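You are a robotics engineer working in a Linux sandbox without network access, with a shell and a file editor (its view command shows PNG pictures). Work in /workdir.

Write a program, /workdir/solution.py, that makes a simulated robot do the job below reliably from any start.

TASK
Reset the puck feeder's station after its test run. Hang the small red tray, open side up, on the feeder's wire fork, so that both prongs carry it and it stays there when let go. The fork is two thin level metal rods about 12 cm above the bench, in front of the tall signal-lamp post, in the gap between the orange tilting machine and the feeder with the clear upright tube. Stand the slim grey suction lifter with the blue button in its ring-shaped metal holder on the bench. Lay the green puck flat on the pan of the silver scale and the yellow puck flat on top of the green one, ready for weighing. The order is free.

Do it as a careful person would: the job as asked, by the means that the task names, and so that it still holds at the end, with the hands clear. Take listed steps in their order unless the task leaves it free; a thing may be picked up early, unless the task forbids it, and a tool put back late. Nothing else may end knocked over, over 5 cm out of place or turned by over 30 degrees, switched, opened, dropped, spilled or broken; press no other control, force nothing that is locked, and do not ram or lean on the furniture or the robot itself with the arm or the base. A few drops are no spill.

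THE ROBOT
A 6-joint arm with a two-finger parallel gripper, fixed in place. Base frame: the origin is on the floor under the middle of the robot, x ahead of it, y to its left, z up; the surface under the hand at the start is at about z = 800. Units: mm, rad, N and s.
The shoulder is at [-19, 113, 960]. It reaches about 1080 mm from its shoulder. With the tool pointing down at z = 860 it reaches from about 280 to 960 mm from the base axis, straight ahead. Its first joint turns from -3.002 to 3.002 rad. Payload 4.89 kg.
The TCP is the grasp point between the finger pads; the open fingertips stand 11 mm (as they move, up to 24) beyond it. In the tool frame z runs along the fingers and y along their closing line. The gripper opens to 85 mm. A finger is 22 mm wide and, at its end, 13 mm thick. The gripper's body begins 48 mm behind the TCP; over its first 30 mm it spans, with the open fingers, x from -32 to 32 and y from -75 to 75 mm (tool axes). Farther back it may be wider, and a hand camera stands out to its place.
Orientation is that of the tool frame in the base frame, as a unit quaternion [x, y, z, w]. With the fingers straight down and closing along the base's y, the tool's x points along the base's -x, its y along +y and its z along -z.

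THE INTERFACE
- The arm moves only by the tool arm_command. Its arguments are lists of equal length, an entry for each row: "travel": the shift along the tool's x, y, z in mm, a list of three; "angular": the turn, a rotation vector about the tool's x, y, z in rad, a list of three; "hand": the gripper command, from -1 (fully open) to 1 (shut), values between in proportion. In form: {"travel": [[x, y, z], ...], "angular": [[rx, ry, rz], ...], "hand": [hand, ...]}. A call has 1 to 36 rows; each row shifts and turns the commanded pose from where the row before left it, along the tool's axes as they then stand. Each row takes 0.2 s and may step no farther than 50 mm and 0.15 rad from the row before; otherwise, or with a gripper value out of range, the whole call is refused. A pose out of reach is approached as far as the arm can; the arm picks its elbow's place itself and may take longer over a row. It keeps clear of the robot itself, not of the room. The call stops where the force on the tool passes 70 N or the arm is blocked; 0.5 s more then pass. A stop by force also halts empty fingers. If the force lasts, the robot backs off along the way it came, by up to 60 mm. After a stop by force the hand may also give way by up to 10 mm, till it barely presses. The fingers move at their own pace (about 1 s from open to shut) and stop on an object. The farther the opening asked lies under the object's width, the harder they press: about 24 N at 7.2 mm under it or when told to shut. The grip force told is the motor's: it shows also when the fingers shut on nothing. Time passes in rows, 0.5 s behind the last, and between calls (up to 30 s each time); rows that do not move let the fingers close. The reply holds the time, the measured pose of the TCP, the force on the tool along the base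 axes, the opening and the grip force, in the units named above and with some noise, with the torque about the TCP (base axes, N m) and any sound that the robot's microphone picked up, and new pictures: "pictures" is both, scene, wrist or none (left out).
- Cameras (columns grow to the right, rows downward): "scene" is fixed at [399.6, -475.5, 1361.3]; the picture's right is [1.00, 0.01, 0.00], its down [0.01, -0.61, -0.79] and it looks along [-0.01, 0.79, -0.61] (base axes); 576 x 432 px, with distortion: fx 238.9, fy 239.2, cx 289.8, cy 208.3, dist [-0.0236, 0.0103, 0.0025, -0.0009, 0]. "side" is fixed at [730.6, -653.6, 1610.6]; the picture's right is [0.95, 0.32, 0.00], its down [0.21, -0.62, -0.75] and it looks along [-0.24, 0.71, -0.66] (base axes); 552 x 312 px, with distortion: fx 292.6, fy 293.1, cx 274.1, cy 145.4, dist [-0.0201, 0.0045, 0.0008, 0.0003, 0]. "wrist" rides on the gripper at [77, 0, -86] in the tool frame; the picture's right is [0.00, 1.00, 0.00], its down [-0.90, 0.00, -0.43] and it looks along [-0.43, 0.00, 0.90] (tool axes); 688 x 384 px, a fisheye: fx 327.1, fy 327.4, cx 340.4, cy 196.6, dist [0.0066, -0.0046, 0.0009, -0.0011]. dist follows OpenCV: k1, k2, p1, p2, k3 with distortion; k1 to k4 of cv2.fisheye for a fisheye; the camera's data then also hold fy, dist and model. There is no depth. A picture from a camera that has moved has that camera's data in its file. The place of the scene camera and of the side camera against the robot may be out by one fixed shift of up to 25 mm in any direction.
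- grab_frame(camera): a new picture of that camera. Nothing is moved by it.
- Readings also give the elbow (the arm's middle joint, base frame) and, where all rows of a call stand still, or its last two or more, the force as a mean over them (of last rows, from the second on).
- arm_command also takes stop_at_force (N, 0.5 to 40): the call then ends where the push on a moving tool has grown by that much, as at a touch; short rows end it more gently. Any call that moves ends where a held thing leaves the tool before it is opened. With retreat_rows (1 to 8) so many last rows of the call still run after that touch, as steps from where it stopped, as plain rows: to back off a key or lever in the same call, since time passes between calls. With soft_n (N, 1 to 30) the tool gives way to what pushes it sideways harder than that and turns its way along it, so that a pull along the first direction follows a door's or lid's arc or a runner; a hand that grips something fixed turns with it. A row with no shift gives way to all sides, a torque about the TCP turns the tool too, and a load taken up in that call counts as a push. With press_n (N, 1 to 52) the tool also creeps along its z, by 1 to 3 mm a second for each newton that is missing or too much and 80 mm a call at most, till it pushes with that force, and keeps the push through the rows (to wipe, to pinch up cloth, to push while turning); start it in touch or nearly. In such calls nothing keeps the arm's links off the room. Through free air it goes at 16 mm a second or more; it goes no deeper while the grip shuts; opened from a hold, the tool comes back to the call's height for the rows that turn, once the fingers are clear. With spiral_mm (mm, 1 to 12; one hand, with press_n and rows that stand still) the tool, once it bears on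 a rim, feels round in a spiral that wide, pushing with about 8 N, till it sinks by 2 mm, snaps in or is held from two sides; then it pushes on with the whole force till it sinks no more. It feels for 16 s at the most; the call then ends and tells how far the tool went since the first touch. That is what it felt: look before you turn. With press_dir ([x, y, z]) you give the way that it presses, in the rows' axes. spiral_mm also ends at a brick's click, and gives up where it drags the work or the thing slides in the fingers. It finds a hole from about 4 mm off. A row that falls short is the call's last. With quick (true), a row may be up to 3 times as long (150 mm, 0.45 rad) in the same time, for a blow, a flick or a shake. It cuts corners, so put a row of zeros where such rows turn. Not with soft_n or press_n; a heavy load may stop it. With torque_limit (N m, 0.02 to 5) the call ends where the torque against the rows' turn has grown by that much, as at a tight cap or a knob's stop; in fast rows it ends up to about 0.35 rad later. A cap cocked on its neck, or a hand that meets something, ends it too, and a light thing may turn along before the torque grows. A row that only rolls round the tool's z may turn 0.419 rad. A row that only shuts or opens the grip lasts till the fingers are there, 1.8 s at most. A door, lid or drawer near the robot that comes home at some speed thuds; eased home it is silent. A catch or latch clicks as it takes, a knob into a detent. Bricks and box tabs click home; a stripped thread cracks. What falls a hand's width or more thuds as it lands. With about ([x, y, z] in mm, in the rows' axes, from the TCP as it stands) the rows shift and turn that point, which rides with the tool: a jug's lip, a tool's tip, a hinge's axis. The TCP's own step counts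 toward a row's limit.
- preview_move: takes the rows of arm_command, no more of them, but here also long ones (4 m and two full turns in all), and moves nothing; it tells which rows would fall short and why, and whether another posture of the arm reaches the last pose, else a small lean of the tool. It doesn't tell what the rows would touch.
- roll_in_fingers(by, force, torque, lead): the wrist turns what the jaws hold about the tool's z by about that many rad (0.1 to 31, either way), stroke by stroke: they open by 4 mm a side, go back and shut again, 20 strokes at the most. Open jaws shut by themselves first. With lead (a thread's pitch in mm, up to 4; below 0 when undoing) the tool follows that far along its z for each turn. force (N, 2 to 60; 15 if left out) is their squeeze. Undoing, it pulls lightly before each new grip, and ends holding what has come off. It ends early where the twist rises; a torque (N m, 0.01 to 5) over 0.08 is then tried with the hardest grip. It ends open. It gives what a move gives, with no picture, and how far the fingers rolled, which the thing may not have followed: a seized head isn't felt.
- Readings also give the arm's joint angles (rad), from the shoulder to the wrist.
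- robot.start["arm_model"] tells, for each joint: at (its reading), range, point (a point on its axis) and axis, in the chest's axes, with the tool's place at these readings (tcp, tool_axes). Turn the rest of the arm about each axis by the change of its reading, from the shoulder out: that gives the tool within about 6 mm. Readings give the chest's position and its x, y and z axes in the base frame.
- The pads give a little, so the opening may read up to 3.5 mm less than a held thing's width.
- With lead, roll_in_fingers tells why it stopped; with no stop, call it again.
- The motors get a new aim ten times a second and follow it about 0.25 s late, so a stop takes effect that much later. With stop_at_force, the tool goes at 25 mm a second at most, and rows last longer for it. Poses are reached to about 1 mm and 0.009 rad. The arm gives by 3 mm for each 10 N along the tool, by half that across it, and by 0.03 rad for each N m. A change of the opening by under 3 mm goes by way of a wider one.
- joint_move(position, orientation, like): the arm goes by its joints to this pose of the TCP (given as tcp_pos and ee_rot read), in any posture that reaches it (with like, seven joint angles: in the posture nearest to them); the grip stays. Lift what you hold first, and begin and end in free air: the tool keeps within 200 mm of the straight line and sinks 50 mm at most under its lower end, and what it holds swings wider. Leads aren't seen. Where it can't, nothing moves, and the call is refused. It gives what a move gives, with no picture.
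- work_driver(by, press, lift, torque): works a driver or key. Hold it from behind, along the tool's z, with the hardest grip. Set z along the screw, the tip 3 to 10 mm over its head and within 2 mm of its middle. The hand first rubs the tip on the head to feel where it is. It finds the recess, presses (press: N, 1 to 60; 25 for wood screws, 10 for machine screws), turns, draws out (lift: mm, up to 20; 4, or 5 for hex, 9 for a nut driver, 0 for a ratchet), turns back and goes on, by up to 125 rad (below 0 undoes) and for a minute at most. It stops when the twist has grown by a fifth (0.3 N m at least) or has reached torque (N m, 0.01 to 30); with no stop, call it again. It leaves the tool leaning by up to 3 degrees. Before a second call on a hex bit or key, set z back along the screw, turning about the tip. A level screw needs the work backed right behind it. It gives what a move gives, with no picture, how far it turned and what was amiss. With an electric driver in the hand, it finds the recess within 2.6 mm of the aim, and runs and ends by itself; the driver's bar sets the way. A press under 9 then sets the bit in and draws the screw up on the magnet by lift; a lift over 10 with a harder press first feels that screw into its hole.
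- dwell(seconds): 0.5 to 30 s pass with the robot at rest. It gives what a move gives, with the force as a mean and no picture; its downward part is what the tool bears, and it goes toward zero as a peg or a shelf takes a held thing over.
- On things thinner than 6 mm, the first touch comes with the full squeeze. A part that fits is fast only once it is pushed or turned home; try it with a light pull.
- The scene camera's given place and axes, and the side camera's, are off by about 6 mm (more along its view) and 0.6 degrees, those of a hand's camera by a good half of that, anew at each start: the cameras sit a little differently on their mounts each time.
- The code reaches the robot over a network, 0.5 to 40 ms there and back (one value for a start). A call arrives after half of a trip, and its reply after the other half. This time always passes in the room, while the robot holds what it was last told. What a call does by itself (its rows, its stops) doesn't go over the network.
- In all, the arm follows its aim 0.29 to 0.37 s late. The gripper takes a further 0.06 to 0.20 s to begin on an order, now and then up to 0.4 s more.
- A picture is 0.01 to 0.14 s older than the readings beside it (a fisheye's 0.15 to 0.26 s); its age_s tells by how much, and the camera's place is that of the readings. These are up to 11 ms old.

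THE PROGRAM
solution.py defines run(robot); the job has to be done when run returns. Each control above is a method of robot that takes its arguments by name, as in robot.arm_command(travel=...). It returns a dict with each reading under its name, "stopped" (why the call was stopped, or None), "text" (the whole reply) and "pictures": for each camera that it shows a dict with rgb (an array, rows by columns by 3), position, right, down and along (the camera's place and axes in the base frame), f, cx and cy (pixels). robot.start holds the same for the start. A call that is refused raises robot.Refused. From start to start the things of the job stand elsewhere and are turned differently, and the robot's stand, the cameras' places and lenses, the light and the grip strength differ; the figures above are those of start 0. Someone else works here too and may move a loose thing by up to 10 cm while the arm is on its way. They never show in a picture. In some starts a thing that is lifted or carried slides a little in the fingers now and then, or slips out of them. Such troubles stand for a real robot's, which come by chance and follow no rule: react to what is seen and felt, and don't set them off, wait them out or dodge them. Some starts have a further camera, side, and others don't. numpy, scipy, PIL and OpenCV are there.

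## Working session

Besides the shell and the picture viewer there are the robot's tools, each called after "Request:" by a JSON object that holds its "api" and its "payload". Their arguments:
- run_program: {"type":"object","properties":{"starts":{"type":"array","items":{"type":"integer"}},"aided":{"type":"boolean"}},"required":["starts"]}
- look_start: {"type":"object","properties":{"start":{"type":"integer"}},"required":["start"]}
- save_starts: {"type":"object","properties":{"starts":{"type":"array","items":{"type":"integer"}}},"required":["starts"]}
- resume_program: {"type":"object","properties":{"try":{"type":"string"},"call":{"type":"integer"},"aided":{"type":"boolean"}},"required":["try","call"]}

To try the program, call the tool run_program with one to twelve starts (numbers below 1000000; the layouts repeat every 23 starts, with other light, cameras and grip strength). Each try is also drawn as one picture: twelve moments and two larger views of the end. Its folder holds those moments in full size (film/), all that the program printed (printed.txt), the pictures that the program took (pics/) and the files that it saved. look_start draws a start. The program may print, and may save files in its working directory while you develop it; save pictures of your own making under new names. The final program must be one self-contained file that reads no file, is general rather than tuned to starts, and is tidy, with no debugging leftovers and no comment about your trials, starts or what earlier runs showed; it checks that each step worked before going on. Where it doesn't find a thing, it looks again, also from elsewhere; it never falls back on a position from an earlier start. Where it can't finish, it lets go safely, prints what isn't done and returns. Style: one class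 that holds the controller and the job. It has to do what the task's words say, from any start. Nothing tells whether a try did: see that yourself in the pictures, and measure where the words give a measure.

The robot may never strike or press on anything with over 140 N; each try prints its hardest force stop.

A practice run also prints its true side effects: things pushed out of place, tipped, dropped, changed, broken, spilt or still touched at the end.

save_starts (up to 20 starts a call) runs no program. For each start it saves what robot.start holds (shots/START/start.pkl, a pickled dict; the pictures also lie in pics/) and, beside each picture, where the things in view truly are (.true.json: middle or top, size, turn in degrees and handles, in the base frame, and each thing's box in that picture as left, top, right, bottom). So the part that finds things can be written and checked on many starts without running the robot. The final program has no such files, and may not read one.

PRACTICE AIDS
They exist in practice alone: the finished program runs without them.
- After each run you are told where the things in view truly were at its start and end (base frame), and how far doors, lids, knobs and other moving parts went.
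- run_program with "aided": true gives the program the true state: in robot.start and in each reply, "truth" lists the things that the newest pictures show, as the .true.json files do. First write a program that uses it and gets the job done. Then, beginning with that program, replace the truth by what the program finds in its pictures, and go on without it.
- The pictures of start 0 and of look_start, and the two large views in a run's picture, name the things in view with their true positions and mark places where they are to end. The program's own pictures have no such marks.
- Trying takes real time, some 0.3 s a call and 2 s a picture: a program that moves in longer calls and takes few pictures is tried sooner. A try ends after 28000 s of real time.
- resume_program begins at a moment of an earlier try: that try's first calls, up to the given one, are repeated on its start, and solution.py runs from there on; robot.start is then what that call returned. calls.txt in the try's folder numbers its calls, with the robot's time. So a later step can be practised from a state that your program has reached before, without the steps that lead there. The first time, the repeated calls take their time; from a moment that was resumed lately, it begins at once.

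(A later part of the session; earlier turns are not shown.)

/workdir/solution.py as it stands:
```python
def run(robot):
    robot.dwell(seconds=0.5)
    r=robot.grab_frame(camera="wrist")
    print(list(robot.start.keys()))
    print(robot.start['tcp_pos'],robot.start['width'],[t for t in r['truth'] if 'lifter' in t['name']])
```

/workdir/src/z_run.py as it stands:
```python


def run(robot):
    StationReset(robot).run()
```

Request:
{"api": "resume_program", "payload": {"try": "runs/014_start6", "call": 64, "aided": true}}

```text
start 6: the program ran to its end; ended at 86 s after 2 calls; force stops 0; side effects: lifter is still touched; picture: runs/015_start6/film.png
truly, at the start (base frame, mm): catch tray middle [507.0, 190.0, 817.0], turned -173.0 degrees; tray fork under the feeder outlet top [711.0, 605.0, 925.0], turned 0.0 degrees; suction lifter middle [750.0, 18.0, 864.0], turned -38.0 degrees; lifter holder top [835.0, -170.0, 842.0], turned 0.0 degrees; puck middle [888.0, 93.0, 810.0], turned 54.0 degrees; bench scale pan top [445.0, -113.0, 818.0], turned 0.0 degrees; puck middle [782.0, 273.0, 810.0], turned -144.0 degrees; lifter button middle [750.0, 18.0, 931.0], slid to -0.0 (shut 0.0, open 2.0); square block middle [620.0, -121.0, 814.0], turned 11.0 degrees; square block middle [620.0, -183.0, 814.0], turned 5.0 degrees; bench scale tare button middle [500.0, -217.0, 819.0], slid to -0.0 (shut 0.0, open 2.0); bench scale middle [445.0, -131.0, 809.0], turned 0.0 degrees; square block middle [680.0, -121.0, 814.0], turned -3.0 degrees; square block middle [680.0, -183.0, 814.0], turned -8.0 degrees; block tray middle [680.0, -151.0, 808.0], turned -1.0 degrees; square block middle [740.0, -121.0, 814.0], turned 6.0 degrees
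truly, at the end (base frame, mm): catch tray middle [507.0, 190.0, 817.0], turned -173.0 degrees; tray fork under the feeder outlet top [711.0, 605.0, 925.0], turned 0.0 degrees; suction lifter middle [834.0, -111.0, 909.0], turned -42.0 degrees; lifter holder top [835.0, -170.0, 842.0], turned 0.0 degrees; puck middle [888.0, 93.0, 810.0], turned 54.0 degrees; bench scale pan top [445.0, -113.0, 818.0], turned 0.0 degrees; puck middle [782.0, 273.0, 810.0], turned -144.0 degrees; lifter button middle [834.0, -114.0, 976.0], slid to -0.0 (shut 0.0, open 2.0); pendant feed key middle [970.0, -155.0, 917.0], slid to -0.0 (shut 0.0, open 2.0); scan key middle [970.0, -163.0, 892.0], slid to -0.0 (shut 0.0, open 2.0); clear key middle [970.0, -172.0, 868.0], slid to -0.0 (shut 0.0, open 2.0); square block middle [740.0, -121.0, 814.0], turned 6.0 degrees; square block middle [740.0, -183.0, 814.0], turned 2.0 degrees; square block middle [680.0, -121.0, 814.0], turned -3.0 degrees; mode switch middle [1077.0, -144.0, 973.0], turned to 35.0 degrees (shut -35.0, open 35.0); square block middle [680.0, -183.0, 814.0], turned -8.0 degrees
truly, parts that move: lifter button slides from 0 (shut) to 2 (open) mm: -0 at the start, -0 to -0 on the way, -0 at the end; bench scale tare button slides from 0 (shut) to 2 (open) mm: -0 at the start, -0 to -0 on the way, -0 at the end; orange cradle turns from -45 (shut) to 45 (open) degrees: 41 at the start, 41 to 41 on the way, 41 at the end; pendant feed key slides from 0 (shut) to 2 (open) mm: -0 at the start, -0 to -0 on the way, -0 at the end; scan key slides from 0 (shut) to 2 (open) mm: -0 at the start, -0 to -0 on the way, -0 at the end; mode switch turns from -35 (shut) to 35 (open) degrees: 35 at the start, 35 to 35 on the way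, 35 at the end; clear key slides from 0 (shut) to 2 (open) mm: -0 at the start, -0 to -0 on the way, -0 at the end
['stopped', 'text', 'clock', 'tcp_pos', 'ee_rot', 'wrist_force', 'moment', 'width', 'finger_force', 'joint angles', 'elbow', "joints allow a turn about the tool's z of", 'chest position', 'chest axes', 'truth', 'pictures', 'arm_model']
[838.9, -112.0, 981.5] 30.8 [{'name': 'suction lifter', 'centre': [834.0, -111.0, 909.0], 'size': [31.0, 31.0, 129.0], 'yaw': -42.0, 'tilt': 2, 'foot_top_z': [844.0, 974.0]}, {'name': 'lifter holder', 'top': [835.0, -170.0, 842.0], 'size': [36.0, 36.0], 'yaw': 0.0}, {'name': 'lifter button', 'centre': [834.0, -114.0, 976.0], 'handles': [[834.0, -114.0, 978.0]], 'moves': 'slides', 'axis': [0.0, 0.04, -1.0], 'now': -0.0, 'shut_open': [0.0, 2.0]}]
```

```bash
cd /workdir && ls && cat build.sh && wc -l src/* && cat src/a_geometry.py
```

```text
__pycache__
build.sh
cal.py
cal0.npy
cam.py
dev
grid.py
kin.py
mont.py
pics
runs
shots
solution.py
src
start0
tab.py
tab2.py
#!/bin/bash
# usage: build.sh [tail file]
cd /workdir
cat src/a_geometry.py src/b_vision.py src/c_control.py ${1:-src/z_run.py} > solution.py
python3 -m py_compile solution.py && wc -l solution.py
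  249 src/a_geometry.py
  345 src/b_vision.py
  688 src/c_control.py
    4 src/z_run.py
 1286 total
"""Reset the puck feeder's station: lifter into its holder, pucks onto the scale, tray onto the fork.

Lengths are in mm and angles in rad.  A tool pose is (x, y, z, heading, lean): the fingers close
along a level line, and their tips lean from straight down toward the heading, away from the hand
camera.  The pose of a thing is a 4 x 4 matrix with its origin in the middle of its underside.
The station's own frame has its origin under the fork, x away from the robot and y along the
bench's slots toward the fence; where that frame lies is found anew in the pictures.
"""
import contextlib
import functools
import itertools
from types import SimpleNamespace

import cv2
import numpy as np
from scipy.optimize import least_squares
from scipy.spatial.transform import Rotation

DEG = np.pi / 180
BENCH = 800.0
FULLY_OPEN = 85.0
CAMERA_AT = np.array([77.0, 0.0, -86.0])
LOOKOUT_HEIGHT = 1270.0
MAST_SWING = 108 * DEG  # of the first joint, to the right, where the arm meets the mast on its stand
SIGHT_ANGLE = 17 * DEG  # from the tool's z to a line of sight that passes clear of the fingers


# ---------------------------------------------------------------- geometry

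def unit(vector):
    return vector / np.maximum(np.linalg.norm(vector, axis=-1, keepdims=True), 1e-9)


def wrap(angle):
    return (angle + np.pi) % (2 * np.pi) - np.pi


def frame(position=(0, 0, 0), turn=(0, 0, 0)):
    """The 4 x 4 pose with this position and rotation vector."""
    matrix = np.eye(4)
    matrix[:3, :3] = Rotation.from_rotvec(np.array(turn, float)).as_matrix()
    matrix[:3, 3] = position
    return matrix


def apply(matrix, points):
    return np.asarray(points, float) @ matrix[:3, :3].T + matrix[:3, 3]


def heading_of(matrix, column=0):
    return np.arctan2(matrix[1, column], matrix[0, column])


def slant_of(matrix):
    """The angle between a thing's own z and the vertical."""
    return np.arccos(np.clip(matrix[2, 2], -1, 1))


def tool_axes(poses):
    """The rotation matrices of tool poses."""
    poses = np.asarray(poses, float)
    ch, sh, cl, sl = np.cos(poses[..., 3]), np.sin(poses[..., 3]), np.cos(poses[..., 4]), np.sin(poses[..., 4])
    rows = [[-ch * cl, -sh, ch * sl], [-sh * cl, ch, sh * sl], [-sl, 0 * sl, -cl]]
    return np.stack([np.stack(row, -1) for row in rows], -2)


def tool_frame(pose):
    matrix = frame(pose[:3])
    matrix[:3, :3] = tool_axes(pose)
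    return matrix


def shifted(pose, back=0.0, up=0.0):
    """Tool poses drawn back along the fingers and raised."""
    result = np.array(pose, float)
    result[..., :3] += np.array([0, 0, up]) - back * tool_axes(pose)[..., 2]
    return result


def aimed(point, headings, leans, back=0.0):
    """Tool poses at every heading and lean whose fingers point at this point, `back` short of it."""
    heading, lean = (values.ravel() for values in np.meshgrid(headings, leans, indexing="ij"))
    poses = np.c_[np.tile(point, (len(lean), 1)), heading, lean]
    return shifted(poses, np.resize(back, len(lean))[:, None])


def interpolate(corners, step, turn_step):
    """Tool poses along a polyline, in steps no longer than those given."""
    poses = [corners[0]]
    for a, b in zip(corners, corners[1:]):
        count = max(np.linalg.norm(b[:3] - a[:3]) / step, np.linalg.norm(b[3:] - a[3:]) / turn_step, 1)
        poses += list(np.linspace(a, b, int(np.ceil(count)) + 1)[1:])
    return np.array(poses)


def prism(place, size, radius=0.0):
    """A solid about the middle of `place` whose edges along z are rounded."""
    return place, np.array(size, float) / 2, radius


def block(x, y, z, radius=0.0):
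    """An upright solid between these bounds."""
    return prism(frame(np.mean([x, y, z], 1)), np.ptp([x, y, z], 1), radius)


def placed(place, solid):
    """A solid that is given in the frame `place`, in the base frame."""
    return (place @ solid[0], *solid[1:])


def distance_to(solid, points):
    place, half, radius = solid
    local = np.abs((points - place[:3, 3]) @ place[:3, :3]) - half
    x, y, z = local[..., 0] + radius, local[..., 1] + radius, local[..., 2]
    flat = np.hypot(np.maximum(x, 0), np.maximum(y, 0)) + np.minimum(np.maximum(x, y), 0) - radius
    return np.hypot(np.maximum(flat, 0), np.maximum(z, 0)) + np.minimum(np.maximum(flat, z), 0)


def outline(size, radius, heights):
    """Points round a rounded rectangle, or a circle, at each of these heights."""
    angle = (np.arange(48) + 0.5) * np.pi / 24
    ring = np.c_[np.cos(angle), np.sin(angle)]
    ring = radius * ring + np.sign(ring) * (np.array(size) / 2 - radius)
    return np.array([[x, y, z] for z in heights for x, y in ring])


def circle(radius, *heights):
    return outline((2 * radius, 2 * radius), radius, heights)


def finger_reach(opening):
    """How far the fingertips stand beyond the TCP."""
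    return np.sqrt(57 ** 2 - (opening / 2 - 6) ** 2) - 33


def short_of(height, width, leans):
    """How far short of a point at this height the TCP must stay for the shut fingers to clear the floor."""
    return finger_reach(width) + (3 + 11 * np.abs(np.sin(leans)) - height) / np.cos(leans)


def hand_balls(opening):
    """Balls (x, y, z, radius) that cover the hand, in the tool frame; the fingers come first."""
    half, tip = opening / 2, finger_reach(opening)
    balls = [(x, s * (half + 6.5), tip - z, 7) for s in (-1, 1) for x in (-5, 5) for z in (7, 19, 31)]
    for s in (-1, 1):
        balls += [(0, s * (half + 16), tip - 57, 16), (0, s * (half / 2 + 18), -55, 19), (0, s * 20, -80, 21),
                  (0, s * 70, -42, 8), (0, s * 66, -66, 8), (0, s * 62, -95, 9)]
        balls += [(-53, s * 15, z, 2) for z in (-89, -110, -130)]
    balls += [(0, 0, z, 39) for z in (-115, -145, -175, -205, -235, -262)]
    return np.array(balls + [(84, 0, -100, 21), (55, 0, -120, 10)], float)


FINGER_BALLS = 12


# ---------------------------------------------------------------- the station and its things

CRADLE = frame((-137, -136, 1057), (0, 41 * DEG, 0))
FIXTURES = {
    "cradle": prism(CRADLE, (167, 314, 60)),
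    "cradle flange": prism(CRADLE @ frame((0, -79, 38)), (72, 72, 18), 36),
    "cradle gearbox": prism(frame((-137, -328, 1057), (90 * DEG, 0, 0)), (102, 102, 72), 51),
    "cradle motor": block((-203, -118), (-368, -300), (850, 1090), 15),
    "cradle upright": block((-222, -50), (-330, -295), (800, 930)),
    "cradle neck": block((-190, -90), (-330, -295), (930, 1060)),
    "cradle far upright": block((-222, -62), (25, 60), (800, 1060)),
    "cradle hose": block((-60, 40), (-20, 85), (800, 865), 20),
    "cradle frame": block((-222, -50), (-330, 60), (800, 845)),
    "cradle foot": block((-233, -38), (-352, 75), (800, 814)),
    "feeder head": block((39, 340), (-40, 40), (1033, 1078)),
    "feeder sensor": block((88, 125), (-58, -40), (1030, 1055)),
    "feeder tube": block((43, 113), (-35, 35), (1078, 1260), 35),
    "feeder column": block((132, 245), (-48, 48), (800, 1035)),
    "feeder foot": block((72, 312), (-98, 98), (800, 814)),
    "feeder handle": block((130, 230), (-137, -60), (800, 848)),
    "fork": block((-32, 32), (-71, 78), (920, 931)),
    "lamp post": block((-5, 40), (82, 125), (800, 1800)),
    "fence": block((-400, 1000), (150, 200), (800, 1250)),
    "rack": block((335, 700), (-150, 100), (800, 1150)),
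    "pocket table": block((266, 620), (-540, -230), (970, 990)),
    "pocket table load": block((280, 620), (-520, -245), (990, 1030)),
    "pocket table foot": block((292, 620), (-515, -225), (800, 970)),
    "pocket table cables": block((232, 320), (-318, -252), (842, 970), 20),
    "pendant": block((224, 480), (-797, -688), (800, 1015)),
    "pendant foot": block((282, 430), (-740, -648), (800, 900)),
    "holder": block((101, 147), (-798, -748), (800, 867), 15),
    "holder foot": block((102, 146), (-764, -720), (800, 809)),
}
LOOSE_THINGS_BOUND = block((-400, 330), (-1000, -150), (800, 945))
BENCH_EDGE = -365.0
WORK_AREA = (-420, 400), (-1090, 120)
SPARE_AREA = (-260, 180), (-640, -400)
OPEN_MIDDLE = 50, -500
LONGEST_CARRY = 1800.0  # the cost of a route to the fork above which the tray is first set down nearer to it
HUBS = list(itertools.product((-230, -90, 50, 140), (-300, -440, -560)))
SURVEY = [  # what is looked at (x, y), from how far, at what heading and slant in degrees
    (-150, -470, 420, 80, 15), (130, -330, 420, 40, 25), (140, -560, 400, -50, 10), (124, -775, 330, 5, 42),
    (124, -775, 330, -100, 5), (-250, -700, 400, -75, 15), (-250, -660, 400, 20, 0)]
WIDE_SURVEY = [
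    (-280, -380, 380, 60, 30), (30, -120, 380, 100, 45), (250, -180, 380, 50, 50), (300, -400, 340, 0, 58),
    (280, -600, 380, 10, 40), (200, -900, 420, -50, 35), (-100, -930, 420, -80, 30), (0, -550, 420, 0, 0)]
FORK_VIEWS = [  # tool poses, with the angles in degrees
    (75, -170, 1000, 110, 35), (45, -150, 1000, 92, 36), (70, -230, 1000, 102, 38), (50, -190, 1030, 95, 30)]

HOLDER_AT = np.array([124.0, -775.0, BENCH])
HOLDER_BORE, HOLDER_RIM = 18.0, 66.0
SEAT_HEIGHT = 8.0  # of the lifter's suction cup above the bench when the holder carries it
PRONG_X, PRONG_TOP, PRONG_TIP_RISE = 29.0, 925.0, 6.0
FORK_LEAN = 38 * DEG  # at which the hand fits between the cradle's flange and the feeder's head

PUCK_RADIUS, PUCK_HEIGHT = 27.0, 20.0
TRAY_SIZE, TRAY_WALL = (120.0, 90.0, 35.0), 2.8
LIFTER_RADIUS, LIFTER_BAND, LIFTER_HEAD, LIFTER_TOP = 15.0, 118.5, 122.0, 133.0
LIFTER_GRIP = 103.0
SCALE_SIZE, PAN_OFFSET = (170.0, 220.0, 18.0), 18.0

SIZES = {  # overall size and the radius of the upright edges
    "lifter": ((31, 31, LIFTER_TOP), 15.5),
    "green puck": ((54, 54, PUCK_HEIGHT), PUCK_RADIUS),
    "yellow puck": ((54, 54, PUCK_HEIGHT), PUCK_RADIUS),
    "tray": (TRAY_SIZE, 8.5),
    "scale": (SCALE_SIZE, 15.0),
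    "block tray": ((200, 140, 25), 8.0),
}
SUPPORTS = {  # heights above the bench at which a thing's underside may rest
    "green puck": (0, SCALE_SIZE[2], SCALE_SIZE[2] + PUCK_HEIGHT),
    "yellow puck": (0, SCALE_SIZE[2], SCALE_SIZE[2] + PUCK_HEIGHT),
    "tray": (0, PRONG_TOP - BENCH),
    "block tray": (0,),
}
GRIPS = {  # the opening beforehand, the width when held, and how far that may be off
    "lifter": (60.0, 30.0, 3.5), "green puck": (76.0, 53.5, 4.0), "yellow puck": (76.0, 53.5, 4.0),
    "tray": (30.0, 3.0, 1.8),
}
GRIP_PLAY = (4, 0.7, 4, 0.01, 0.08, 0.01)  # likely shifts and turns of a load between the pads, in the tool's axes
PUCK = np.r_[circle(PUCK_RADIUS, 1, PUCK_HEIGHT - 1), circle(PUCK_RADIUS - 1, 0, PUCK_HEIGHT)]
LIFTER_BODY = block((-14, 14), (-14, 14), (39, 129), 14)
PARTS = {  # the convex parts whose outlines show in a layer of a picture
    "lifter": [("dark", np.r_[circle(12.5, 33, 129.5), circle(15.1, 36.5, 126)]), ("blue", circle(15.8, 112.5, 122)),
               ("dark", np.r_[circle(9.7, 0, 2), circle(6, 12)]), ("blue", circle(9.2, 132, LIFTER_TOP))],
    "green puck": [("green", PUCK)],
    "yellow puck": [("yellow", PUCK)],
    "tray": [("red", np.r_[outline((120.3, 90.3), 8.5, (2, 34.3)), outline((117, 87), 7, (0,))])],
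    "block tray": [("blue", outline((200, 140), 8, (0, 16)))],
}


def middle_of(name, place):
    return apply(place, (0, 0, SIZES[name][0][2] / 2))
```

```bash
cd /workdir && cat src/b_vision.py
```

```text
# ---------------------------------------------------------------- pictures

HUES = {  # middle and half range of the hue in degrees, least saturation
    "red": (354, 11, 0.45), "orange": (17, 11, 0.5), "yellow": (45, 13, 0.5),
    "green": (135, 32, 0.35), "blue": (208, 22, 0.4),
}


def project(shot, points):
    """The pixels at which the hand's fisheye shows these points."""
    local = (np.asarray(points, float) - shot.camera[:3, 3]) @ shot.camera[:3, :3]
    across = np.hypot(local[..., 0], local[..., 1]) + 1e-9
    angle = np.arctan2(across, local[..., 2])
    bent = angle * np.polyval([*shot.dist[::-1], 1], np.minimum(angle, 1.3) ** 2)
    return local[..., :2] * (bent / across)[..., None] * shot.focal + shot.centre


def local_rays(shot, pixels):
    """The directions of pixels in the camera's own axes."""
    flat = (np.asarray(pixels, float) - shot.centre) / shot.focal
    bent = angle = np.linalg.norm(flat, axis=-1, keepdims=True) + 1e-9
    for _ in range(4):
        angle = bent / np.polyval([*shot.dist[::-1], 1], angle ** 2)
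    return np.concatenate([flat / bent * np.sin(angle), np.cos(angle)], -1)


def sample(image, pixels):
    """The image's values at these pixels, and zero outside it."""
    pixels = np.asarray(pixels, np.float32)
    grid = pixels.reshape(-1, pixels.shape[-2], 2)
    return cv2.remap(image, grid, None, cv2.INTER_LINEAR).reshape(pixels.shape[:-1])


def clear_view(shot):
    """1 where the picture shows the room, 0 on the hand and outside the lens's circle."""
    mask = np.zeros(shot.rgb.shape[:2], np.uint8)
    cv2.circle(mask, tuple(int(c) for c in shot.centre), int(1.06 * shot.focal[0]), 1, -1)
    half, tip = shot.opening / 2, finger_reach(shot.opening)
    parts = [((-11, 11), (half, half + 9), (tip - 38, tip)),
             ((-14, 14), (half + 1, half + 15), (tip - 46, tip - 24)),
             ((-20, 20), (half + 1, half + 33), (tip - 72, tip - 44)),
             ((-20, 20), (2, half + 10), (-90, tip - 62)),
             ((-7, 7), (60, 79), (-95, -35))]
    for side, bounds in itertools.product((-1, 1), parts):
        corners = np.array(list(itertools.product(*bounds))) * (1, side, 1)
        pixels = project(shot, apply(shot.tool, corners))
        cv2.fillConvexPoly(mask, cv2.convexHull(np.round(pixels).astype(np.int32)), 0)
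    return cv2.erode(mask, np.ones((9, 9), np.uint8), borderValue=0).astype(np.float32)


def white_level(shots):
    """The colour of the bright grey bench, to take out exposure and colour cast."""
    pixels = np.concatenate([shot.rgb[shot.clear > 0][::7] for shot in shots]).astype(np.float32)
    top = pixels.max(1)
    return np.median(pixels[(top > np.median(top)) & (top < 245) & (np.ptp(pixels, axis=1) < 0.3 * top)], axis=0)


def layer(shot, kind):
    """How much each pixel looks like a colour of HUES, 'bright', 'dark' or 'edges'."""
    if kind not in shot.layers:
        rgb = shot.rgb.astype(np.float32) / shot.white
        if kind == "bright":
            image = rgb.mean(2)
        elif kind == "dark":
            image = np.clip(1 - rgb.max(2), 0, 1)
        elif kind == "edges":
            grey = np.log(cv2.GaussianBlur(rgb.mean(2), (0, 0), 0.8) + 0.15)
            image = np.clip(np.hypot(cv2.Sobel(grey, -1, 1, 0), cv2.Sobel(grey, -1, 0, 1)) * 2 - 0.15, 0, 1)
        else:
            hue, saturation, value = cv2.split(cv2.cvtColor(cv2.GaussianBlur(rgb, (0, 0), 0.6), cv2.COLOR_RGB2HSV))
            middle, span, least = HUES[kind]
            off = np.abs((hue - middle + 180) % 360 - 180)
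            core = ((off < span) & (saturation > least) & (value > 0.17)).astype(np.uint8)
            chroma = saturation * value * (off < span + 12)
            near = cv2.dilate(chroma * core, np.ones((5, 5), np.uint8))
            image = np.clip(chroma / np.maximum(near, 0.1), 0, 1) * (near > 0)
        shot.layers[kind] = image.astype(np.float32)
    return shot.layers[kind]


def mean_over(shots, kind, points, least=1):
    """A layer's mean over the pictures that show these points, and how many do."""
    total = count = 0
    for shot in shots:
        pixels = project(shot, points)
        seen = sample(shot.clear, pixels)
        total, count = total + seen * sample(layer(shot, kind), pixels), count + seen
    return total / np.maximum(count, least), count


def plane(place, x, y, z, step):
    """A level grid of points in the frame `place`: rows along its y, columns along its x."""
    gx, gy = np.meshgrid(np.arange(x[0], x[1] + 1e-6, step), np.arange(y[0], y[1] + 1e-6, step))
    return apply(place, np.stack([gx, gy, np.full_like(gx, z)], -1))


def slot_heading(shots):
    """The direction across the bench's slots, away from the robot."""
    angles, weights = [], []
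    for shot in shots:
        grid = plane(frame(shot.camera[:3, 3] * (1, 1, 0)), (-350, 350), (-350, 350), BENCH, 2.0)
        pixels = project(shot, grid)
        image = cv2.GaussianBlur(sample(layer(shot, "bright"), pixels), (0, 0), 1.0)
        seen = cv2.erode(sample(shot.clear, pixels), np.ones((9, 9), np.uint8)) > 0.9
        slope = cv2.Scharr(image, -1, 1, 0) + 1j * cv2.Scharr(image, -1, 0, 1)
        doubled = cv2.blur((slope ** 2).real, (9, 9)) + 1j * cv2.blur((slope ** 2).imag, (9, 9))
        angles.append(np.angle(doubled[seen]))
        weights.append(np.sqrt(np.abs(doubled[seen])))
    angles, weights = np.concatenate(angles), np.concatenate(weights)
    counts, edges = np.histogram(angles, 90, (-np.pi, np.pi), weights=weights)
    best = edges[counts.argmax()] + np.pi / 90
    for width in (6 * DEG, 4 * DEG, 3 * DEG, 3 * DEG):
        off = wrap(angles - best)
        best += np.average(off, weights=weights * np.exp(-(off / width) ** 2))
    return wrap(best) / 2


def mount_error(shots):
    """How the hand camera truly sits against its given place, from features seen in several pictures."""
    sift = cv2.SIFT_create(contrastThreshold=0.015, enable_precise_upscale=True)
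    features = []
    for shot in shots:
        grey = np.clip(150 * layer(shot, "bright"), 0, 255).astype(np.uint8)
        keys, codes = sift.detectAndCompute(grey, cv2.erode(shot.clear, np.ones((9, 9))).astype(np.uint8))
        features.append((local_rays(shot, [key.pt for key in keys]), np.sqrt(codes / codes.sum(1, keepdims=True))))
    places = np.array([shot.given for shot in shots])
    matches = []
    for (i, (rays_i, codes_i)), (j, (rays_j, codes_j)) in itertools.combinations(enumerate(features), 2):
        unlike = 1 - codes_i @ codes_j.T
        partner, (best, second) = unlike.argmin(1), np.partition(unlike, 1, axis=1)[:, :2].T
        u, v = rays_i @ places[i, :3, :3].T, rays_j[partner] @ places[j, :3, :3].T
        base, normal = places[j, :3, 3] - places[i, :3, 3], np.cross(u, v)
        spread = np.linalg.norm(normal, axis=1) + 1e-9
        ranges = np.array([(np.cross(base, w) * normal).sum(1) / spread ** 2 for w in (v, u)])
        good = ((unlike.argmin(0)[partner] == np.arange(len(u))) & (best < 0.7 * second) & (spread > 0.08)
                & (ranges.min(0) > 100) & (ranges.max(0) < 900) & (np.abs(normal @ base) < 20 * spread)
                & (places[i, 2, 3] + ranges[0] * u[:, 2] > BENCH - 20))
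        matches += [(i, j, *rays_i[k], *rays_j[partner[k]], np.hypot(*ranges[:, k])) for k in np.flatnonzero(good)]
    if len(matches) < 40:
        return np.eye(4)
    matches = np.array(matches)
    first, second = matches[:, :2].astype(int).T

    def misses(error):
        true = places @ frame(error[:3], error[3:])
        u = np.einsum("nij,nj->ni", true[first, :3, :3], matches[:, 2:5])
        v = np.einsum("nij,nj->ni", true[second, :3, :3], matches[:, 5:8])
        gap = ((true[second, :3, 3] - true[first, :3, 3]) * unit(np.cross(u, v))).sum(1)
        return np.r_[gap / matches[:, 8] / 0.001, error[:3] / 4, error[3:] / 0.007]

    error = np.zeros(6)
    for scale in (5, 2, 1):
        error = least_squares(misses, error, loss="cauchy", f_scale=scale, x_scale=[1] * 3 + [0.003] * 3).x
    return frame(error[:3], error[3:])


def stencil(size, radius, step, bands, turn=0.0):
    """A filter that weighs bands (from, to, weight) of the distance outward from a rounded rectangle."""
    reach = step * np.ceil((np.hypot(*size) / 2 + bands[-1][1]) / step)
    grid = plane(frame(turn=(0, 0, -turn)), (-reach, reach), (-reach, reach), 0, step)
    outward = distance_to(prism(np.eye(4), (*size, 1e4), radius), grid)
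    masks = [(outward >= low) & (outward < high) for low, high, _ in bands]
    return sum(band[2] * mask / mask.sum() for band, mask in zip(bands, masks)).astype(np.float32)


def best_match(image, grid, kernel):
    """The point of the grid at which a filter answers most, and that answer."""
    answer = cv2.filter2D(image.astype(np.float32), -1, kernel)
    row, column = np.unravel_index(answer.argmax(), answer.shape)
    near = np.s_[max(row - 2, 0):row + 3, max(column - 2, 0):column + 3]
    weights = np.maximum(answer[near] - np.median(answer[near]), 1e-9)
    return np.average(grid[near].reshape(-1, 3), 0, weights.ravel()), answer.max()


def holder_ring(shots, station, reach, step):
    """The middle of the holder's bright rim, and how plainly it shows."""
    x, y, _ = HOLDER_AT
    grid = plane(station, (x - reach, x + reach), (y - reach, y + reach), BENCH + HOLDER_RIM, step)
    bright, _ = mean_over(shots, "bright", grid)
    ring = stencil((2 * HOLDER_BORE,) * 2, HOLDER_BORE, step, [(-5, -1, -0.6), (0.5, 3.5, 1), (5, 9, -0.4)])
    return best_match(bright, grid, ring)


def in_sight(shot, points, screens):
    """Which points none of these solids hides from the camera."""
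    rays = points[:, None] + unit(shot.camera[:3, 3] - points)[:, None] * np.geomspace(4, 140, 16)[:, None]
    return np.all([distance_to(solid, rays).min(1) > 0 for solid in screens], axis=0)


def outline_edges(shot, kind, body, place, reach, screens):
    """Points of a convex body's outline, their normals, and the nearby edge pixels (nan where none shows)."""
    sight = apply(place, body) - shot.camera[:3, 3]
    ahead = unit(sight.mean(0))
    flat = sight @ np.linalg.svd(ahead[None])[2][1:].T / np.maximum(sight @ ahead, 1)[:, None]
    order = cv2.convexHull(flat.astype(np.float32), returnPoints=False).ravel()
    order = np.r_[order, order[0]]
    along = np.r_[0, np.cumsum(np.linalg.norm(np.diff(flat[order], axis=0), axis=1))]
    marks = np.linspace(0, along[-1], int(np.clip(along[-1] * shot.focal[0] / 3, 16, 120)), endpoint=False)
    points = np.stack([np.interp(marks, along, column) for column in body[order].T], -1)
    pixels = project(shot, apply(place, points))
    normals = unit(np.roll(pixels, 1, 0) - np.roll(pixels, -1, 0))[:, ::-1] * (1, -1)
    normals *= np.sign((normals * (pixels - pixels.mean(0))).sum())
    steps = np.arange(-reach - 2, reach + 2.1, 0.5)
    probes = pixels[:, None] + steps[:, None] * normals[:, None]
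    seen = (sample(shot.clear, probes).min(1) > 0.9) & in_sight(shot, apply(place, points), screens)
    values = sample(layer(shot, kind), probes)
    drop = cv2.filter2D(values, -1, np.array([[1, 1, 1, 1, 0, -1, -1, -1, -1]], np.float32) / 4)[:, 3:-3]
    steps = steps[3:-3]
    peak = (drop * (1 - 0.3 * np.abs(steps) / reach))[:, 1:-1].argmax(1) + 1
    before, top, after = (drop[np.arange(len(peak)), peak + k] for k in (-1, 0, 1))
    offset = steps[peak] + np.clip(0.25 * (before - after) / np.minimum(before - 2 * top + after, -1e-6), -0.5, 0.5)
    offset[top < 0.15] = np.nan
    return points[seen], normals[seen], (pixels + offset[:, None] * normals)[seen]


def fit_outline(shots, name, place, pivot, spread, screens=()):
    """Fit a thing's outline to the pictures, starting from `place`.

    `spread` holds its likely shifts along and turns about the axes of `pivot`; zero holds one fixed.
    Returns the pose and the share of the outline in view that lies on an edge.
    """
    spread, relative = np.array(spread, float), np.linalg.inv(pivot) @ place
    basis = np.diag(spread)[spread > 0]
    values = np.zeros(len(basis))

    def pose_of(values):
        change = values @ basis
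        return pivot @ frame(change[:3], change[3:]) @ relative

    def misses(values):
        pose = pose_of(values)
        return np.concatenate([((project(shot, apply(pose, points)) - edges) * normals).sum(1)
                               for shot, points, normals, edges in found])

    def costs(values):
        off = np.nan_to_num(misses(values))
        return np.r_[off / (1 + (3 * off / reach) ** 2) ** 0.35, values]

    ranges = [np.linalg.norm(shot.camera[:3, 3] - place[:3, 3]) for shot in shots]
    middle = apply(place, [(0, 0, SIZES[name][0][2] / 2)])
    hidden = [sample(shot.clear, project(shot, middle))[0] < 0.5 for shot in shots]
    shots = [shots[k] for k in np.lexsort((ranges, hidden))[:5]]
    zoom = max(250 / min(ranges), 1)
    for reach in np.round(np.array([12, 7, 4, 2]) * zoom):
        own = [placed(pose_of(values), LIFTER_BODY)] if name == "lifter" else []
        found = [(shot, *outline_edges(shot, kind, body, pose_of(values), reach, [*screens, *own]))
                 for shot in shots for kind, body in PARTS[name]]
        values = least_squares(costs, values, max_nfev=10).x
    hits = np.abs(misses(values)) < 1.5 * zoom
    return pose_of(values), hits.sum() / max(len(hits), 25)


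def best_flat(shots, kind, name, bands, area, height, turn_step=15):
    """How well a level thing shows in a layer at this height, and the pose of its middle there."""
    size, radius = SIZES[name]
    grid = plane(*area, BENCH + height, 4.0)
    image, _ = mean_over(shots, kind, grid, least=min(len(shots), 2))
    found = []
    for turn in np.arange(0, 180, turn_step) * DEG if size[0] != size[1] else [0.0]:
        middle, answer = best_match(image, grid, stencil(size[:2], radius, 4.0, bands, turn))
        found.append((answer, frame(middle, (0, 0, turn + heading_of(area[0])))))
    return max(found, key=lambda match: match[0])


def find_scale(shots, area):
    """The scale is a smooth plate among the slots; its y points away from the display and the tare button."""
    answer, place = best_flat(shots, "edges", "scale", [(-200, -6, -1.5), (-3, 3, 1)], area, SCALE_SIZE[2], 5)
    ends = [mean_over(shots, "edges", plane(place, (-70, 70), (y - 14, y + 14), 0, 2.0))[0].mean() for y in (-86, 86)]
    turn = np.pi if ends[1] > ends[0] else 0.0
    return place @ frame((0, 0, -SCALE_SIZE[2]), (0, 0, turn)) if answer > 0.35 else None


def flat_guesses(shots, name, area, supports):
    """Likely poses of a flat coloured thing, one for each height that it may rest at."""
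    middle = 0.7 * SIZES[name][0][2]
    found = [best_flat(shots, PARTS[name][0][0], name, [(-100, -2, 1), (6, 18, -1)], area, support + middle)
             for support in supports]
    found.sort(key=lambda match: -match[0])
    return [place @ frame((0, 0, -middle)) for answer, place in found if answer > 0.25]


def lifter_guesses(shots, area):
    """Likely poses of the lifter, standing and then lying: a blue spot at the end of a slim dark body."""
    lying = [frame(turn=(0, 0, turn)) @ frame(turn=(0, np.pi / 2, 0)) for turn in np.arange(0, 360, 10) * DEG]
    cases = [([np.eye(4)], LIFTER_TOP, (LIFTER_TOP, LIFTER_TOP + SEAT_HEIGHT), 9, 0.0),
             (lying, LIFTER_HEAD, (LIFTER_RADIUS + 5,), 13, 1.0)]
    for attitudes, head, heights, radius, flank in cases:
        spot_filter = stencil((2 * radius,) * 2, radius, 3.0, [(-radius, -1, 1), (5, 15, -1)])
        probes = [[(0, side, z - head) for z in (45, 62, 80, 98)] for side in (-8, 0, 8, -24, 24)]
        found = []
        for height in heights:
            grid = plane(*area, BENCH + height, 3.0)
            spot = cv2.filter2D(mean_over(shots, "blue", grid, least=min(len(shots), 2))[0], -1, spot_filter).ravel()
            best = np.argsort(spot)[-500:]
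            heads = grid.reshape(-1, 3)[best]
            for attitude in attitudes:
                dark, _ = mean_over(shots, "dark", heads[:, None, None] + apply(attitude, probes))
                band, _ = mean_over(shots, "blue", heads + apply(attitude, (0, 0, LIFTER_BAND - head)))
                body = dark[:, :3].mean(2).min(1) + dark[:, :3].mean(1).min(1) - flank * dark[:, 3:].mean((1, 2))
                scores = spot[best] * body * (1 + band)
                found += [(scores[k], heads[k], attitude) for k in np.argsort(scores)[-60:]]
        tried = []
        for _, point, attitude in sorted(found, key=lambda match: -match[0]):
            if len(tried) < 3 and all(np.linalg.norm(point - other) > 15 for other in tried):
                tried.append(point)
                yield frame(point) @ attitude @ frame((0, 0, -head))


def prong_offset(shots, station):
    """How far along the station's x the fork's two bright rods lie from where they are expected, or None."""
    grid = plane(station, (-60, 60), (-54, 20), PRONG_TOP - 0.5, 0.5)
    profile = np.median(mean_over(shots, "bright", grid)[0], 0)
    across = np.linspace(-60, 60, len(profile))
    offsets = np.arange(-20, 20, 0.25)
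    rods = [np.interp(offsets + x, across, profile) for x in PRONG_X * np.array([[-1], [1]]).repeat(3) + (0, -4, 4) * 2]
    ridges = np.minimum(rods[0] - (rods[1] + rods[2]) / 2, rods[3] - (rods[4] + rods[5]) / 2)
    return offsets[ridges.argmax()] if ridges.max() > 0.07 else None


def find_thing(shots, name, area, screens, last=None):
    """A thing's pose as these pictures show it, or None.  With `last`, it is taken to rest as it did there."""
    if name == "scale":
        return find_scale(shots, area)
    if name == "lifter":
        guesses, enough, plain = lifter_guesses(shots, area), 0.42, 0.55
    else:
        supports = SUPPORTS[name] if last is None else [last[2, 3] - BENCH]
        guesses, enough, plain = flat_guesses(shots, name, area, supports), 0.5, 0.8
    best, best_share = None, enough
    for guess in guesses:
        if last is not None and abs(guess[2, 3] - last[2, 3]) > 4:
            guess[2, 3] = last[2, 3]
        pivot = frame(middle_of(name, guess))
        place, share = fit_outline(shots, name, guess, pivot, (8, 8, 0, 0, 0, 0.15), screens)
        if last is None and share < 0.85:
            free, free_share = fit_outline(shots, name, place, pivot, (8, 8, 8, 0.15, 0.15, 0.15), screens)
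            if free_share - 0.1 > share:
                place, share = free, free_share - 0.1
        if share > best_share:
            best, best_share = place, share
        if best_share > plain:
            break
    return best
```

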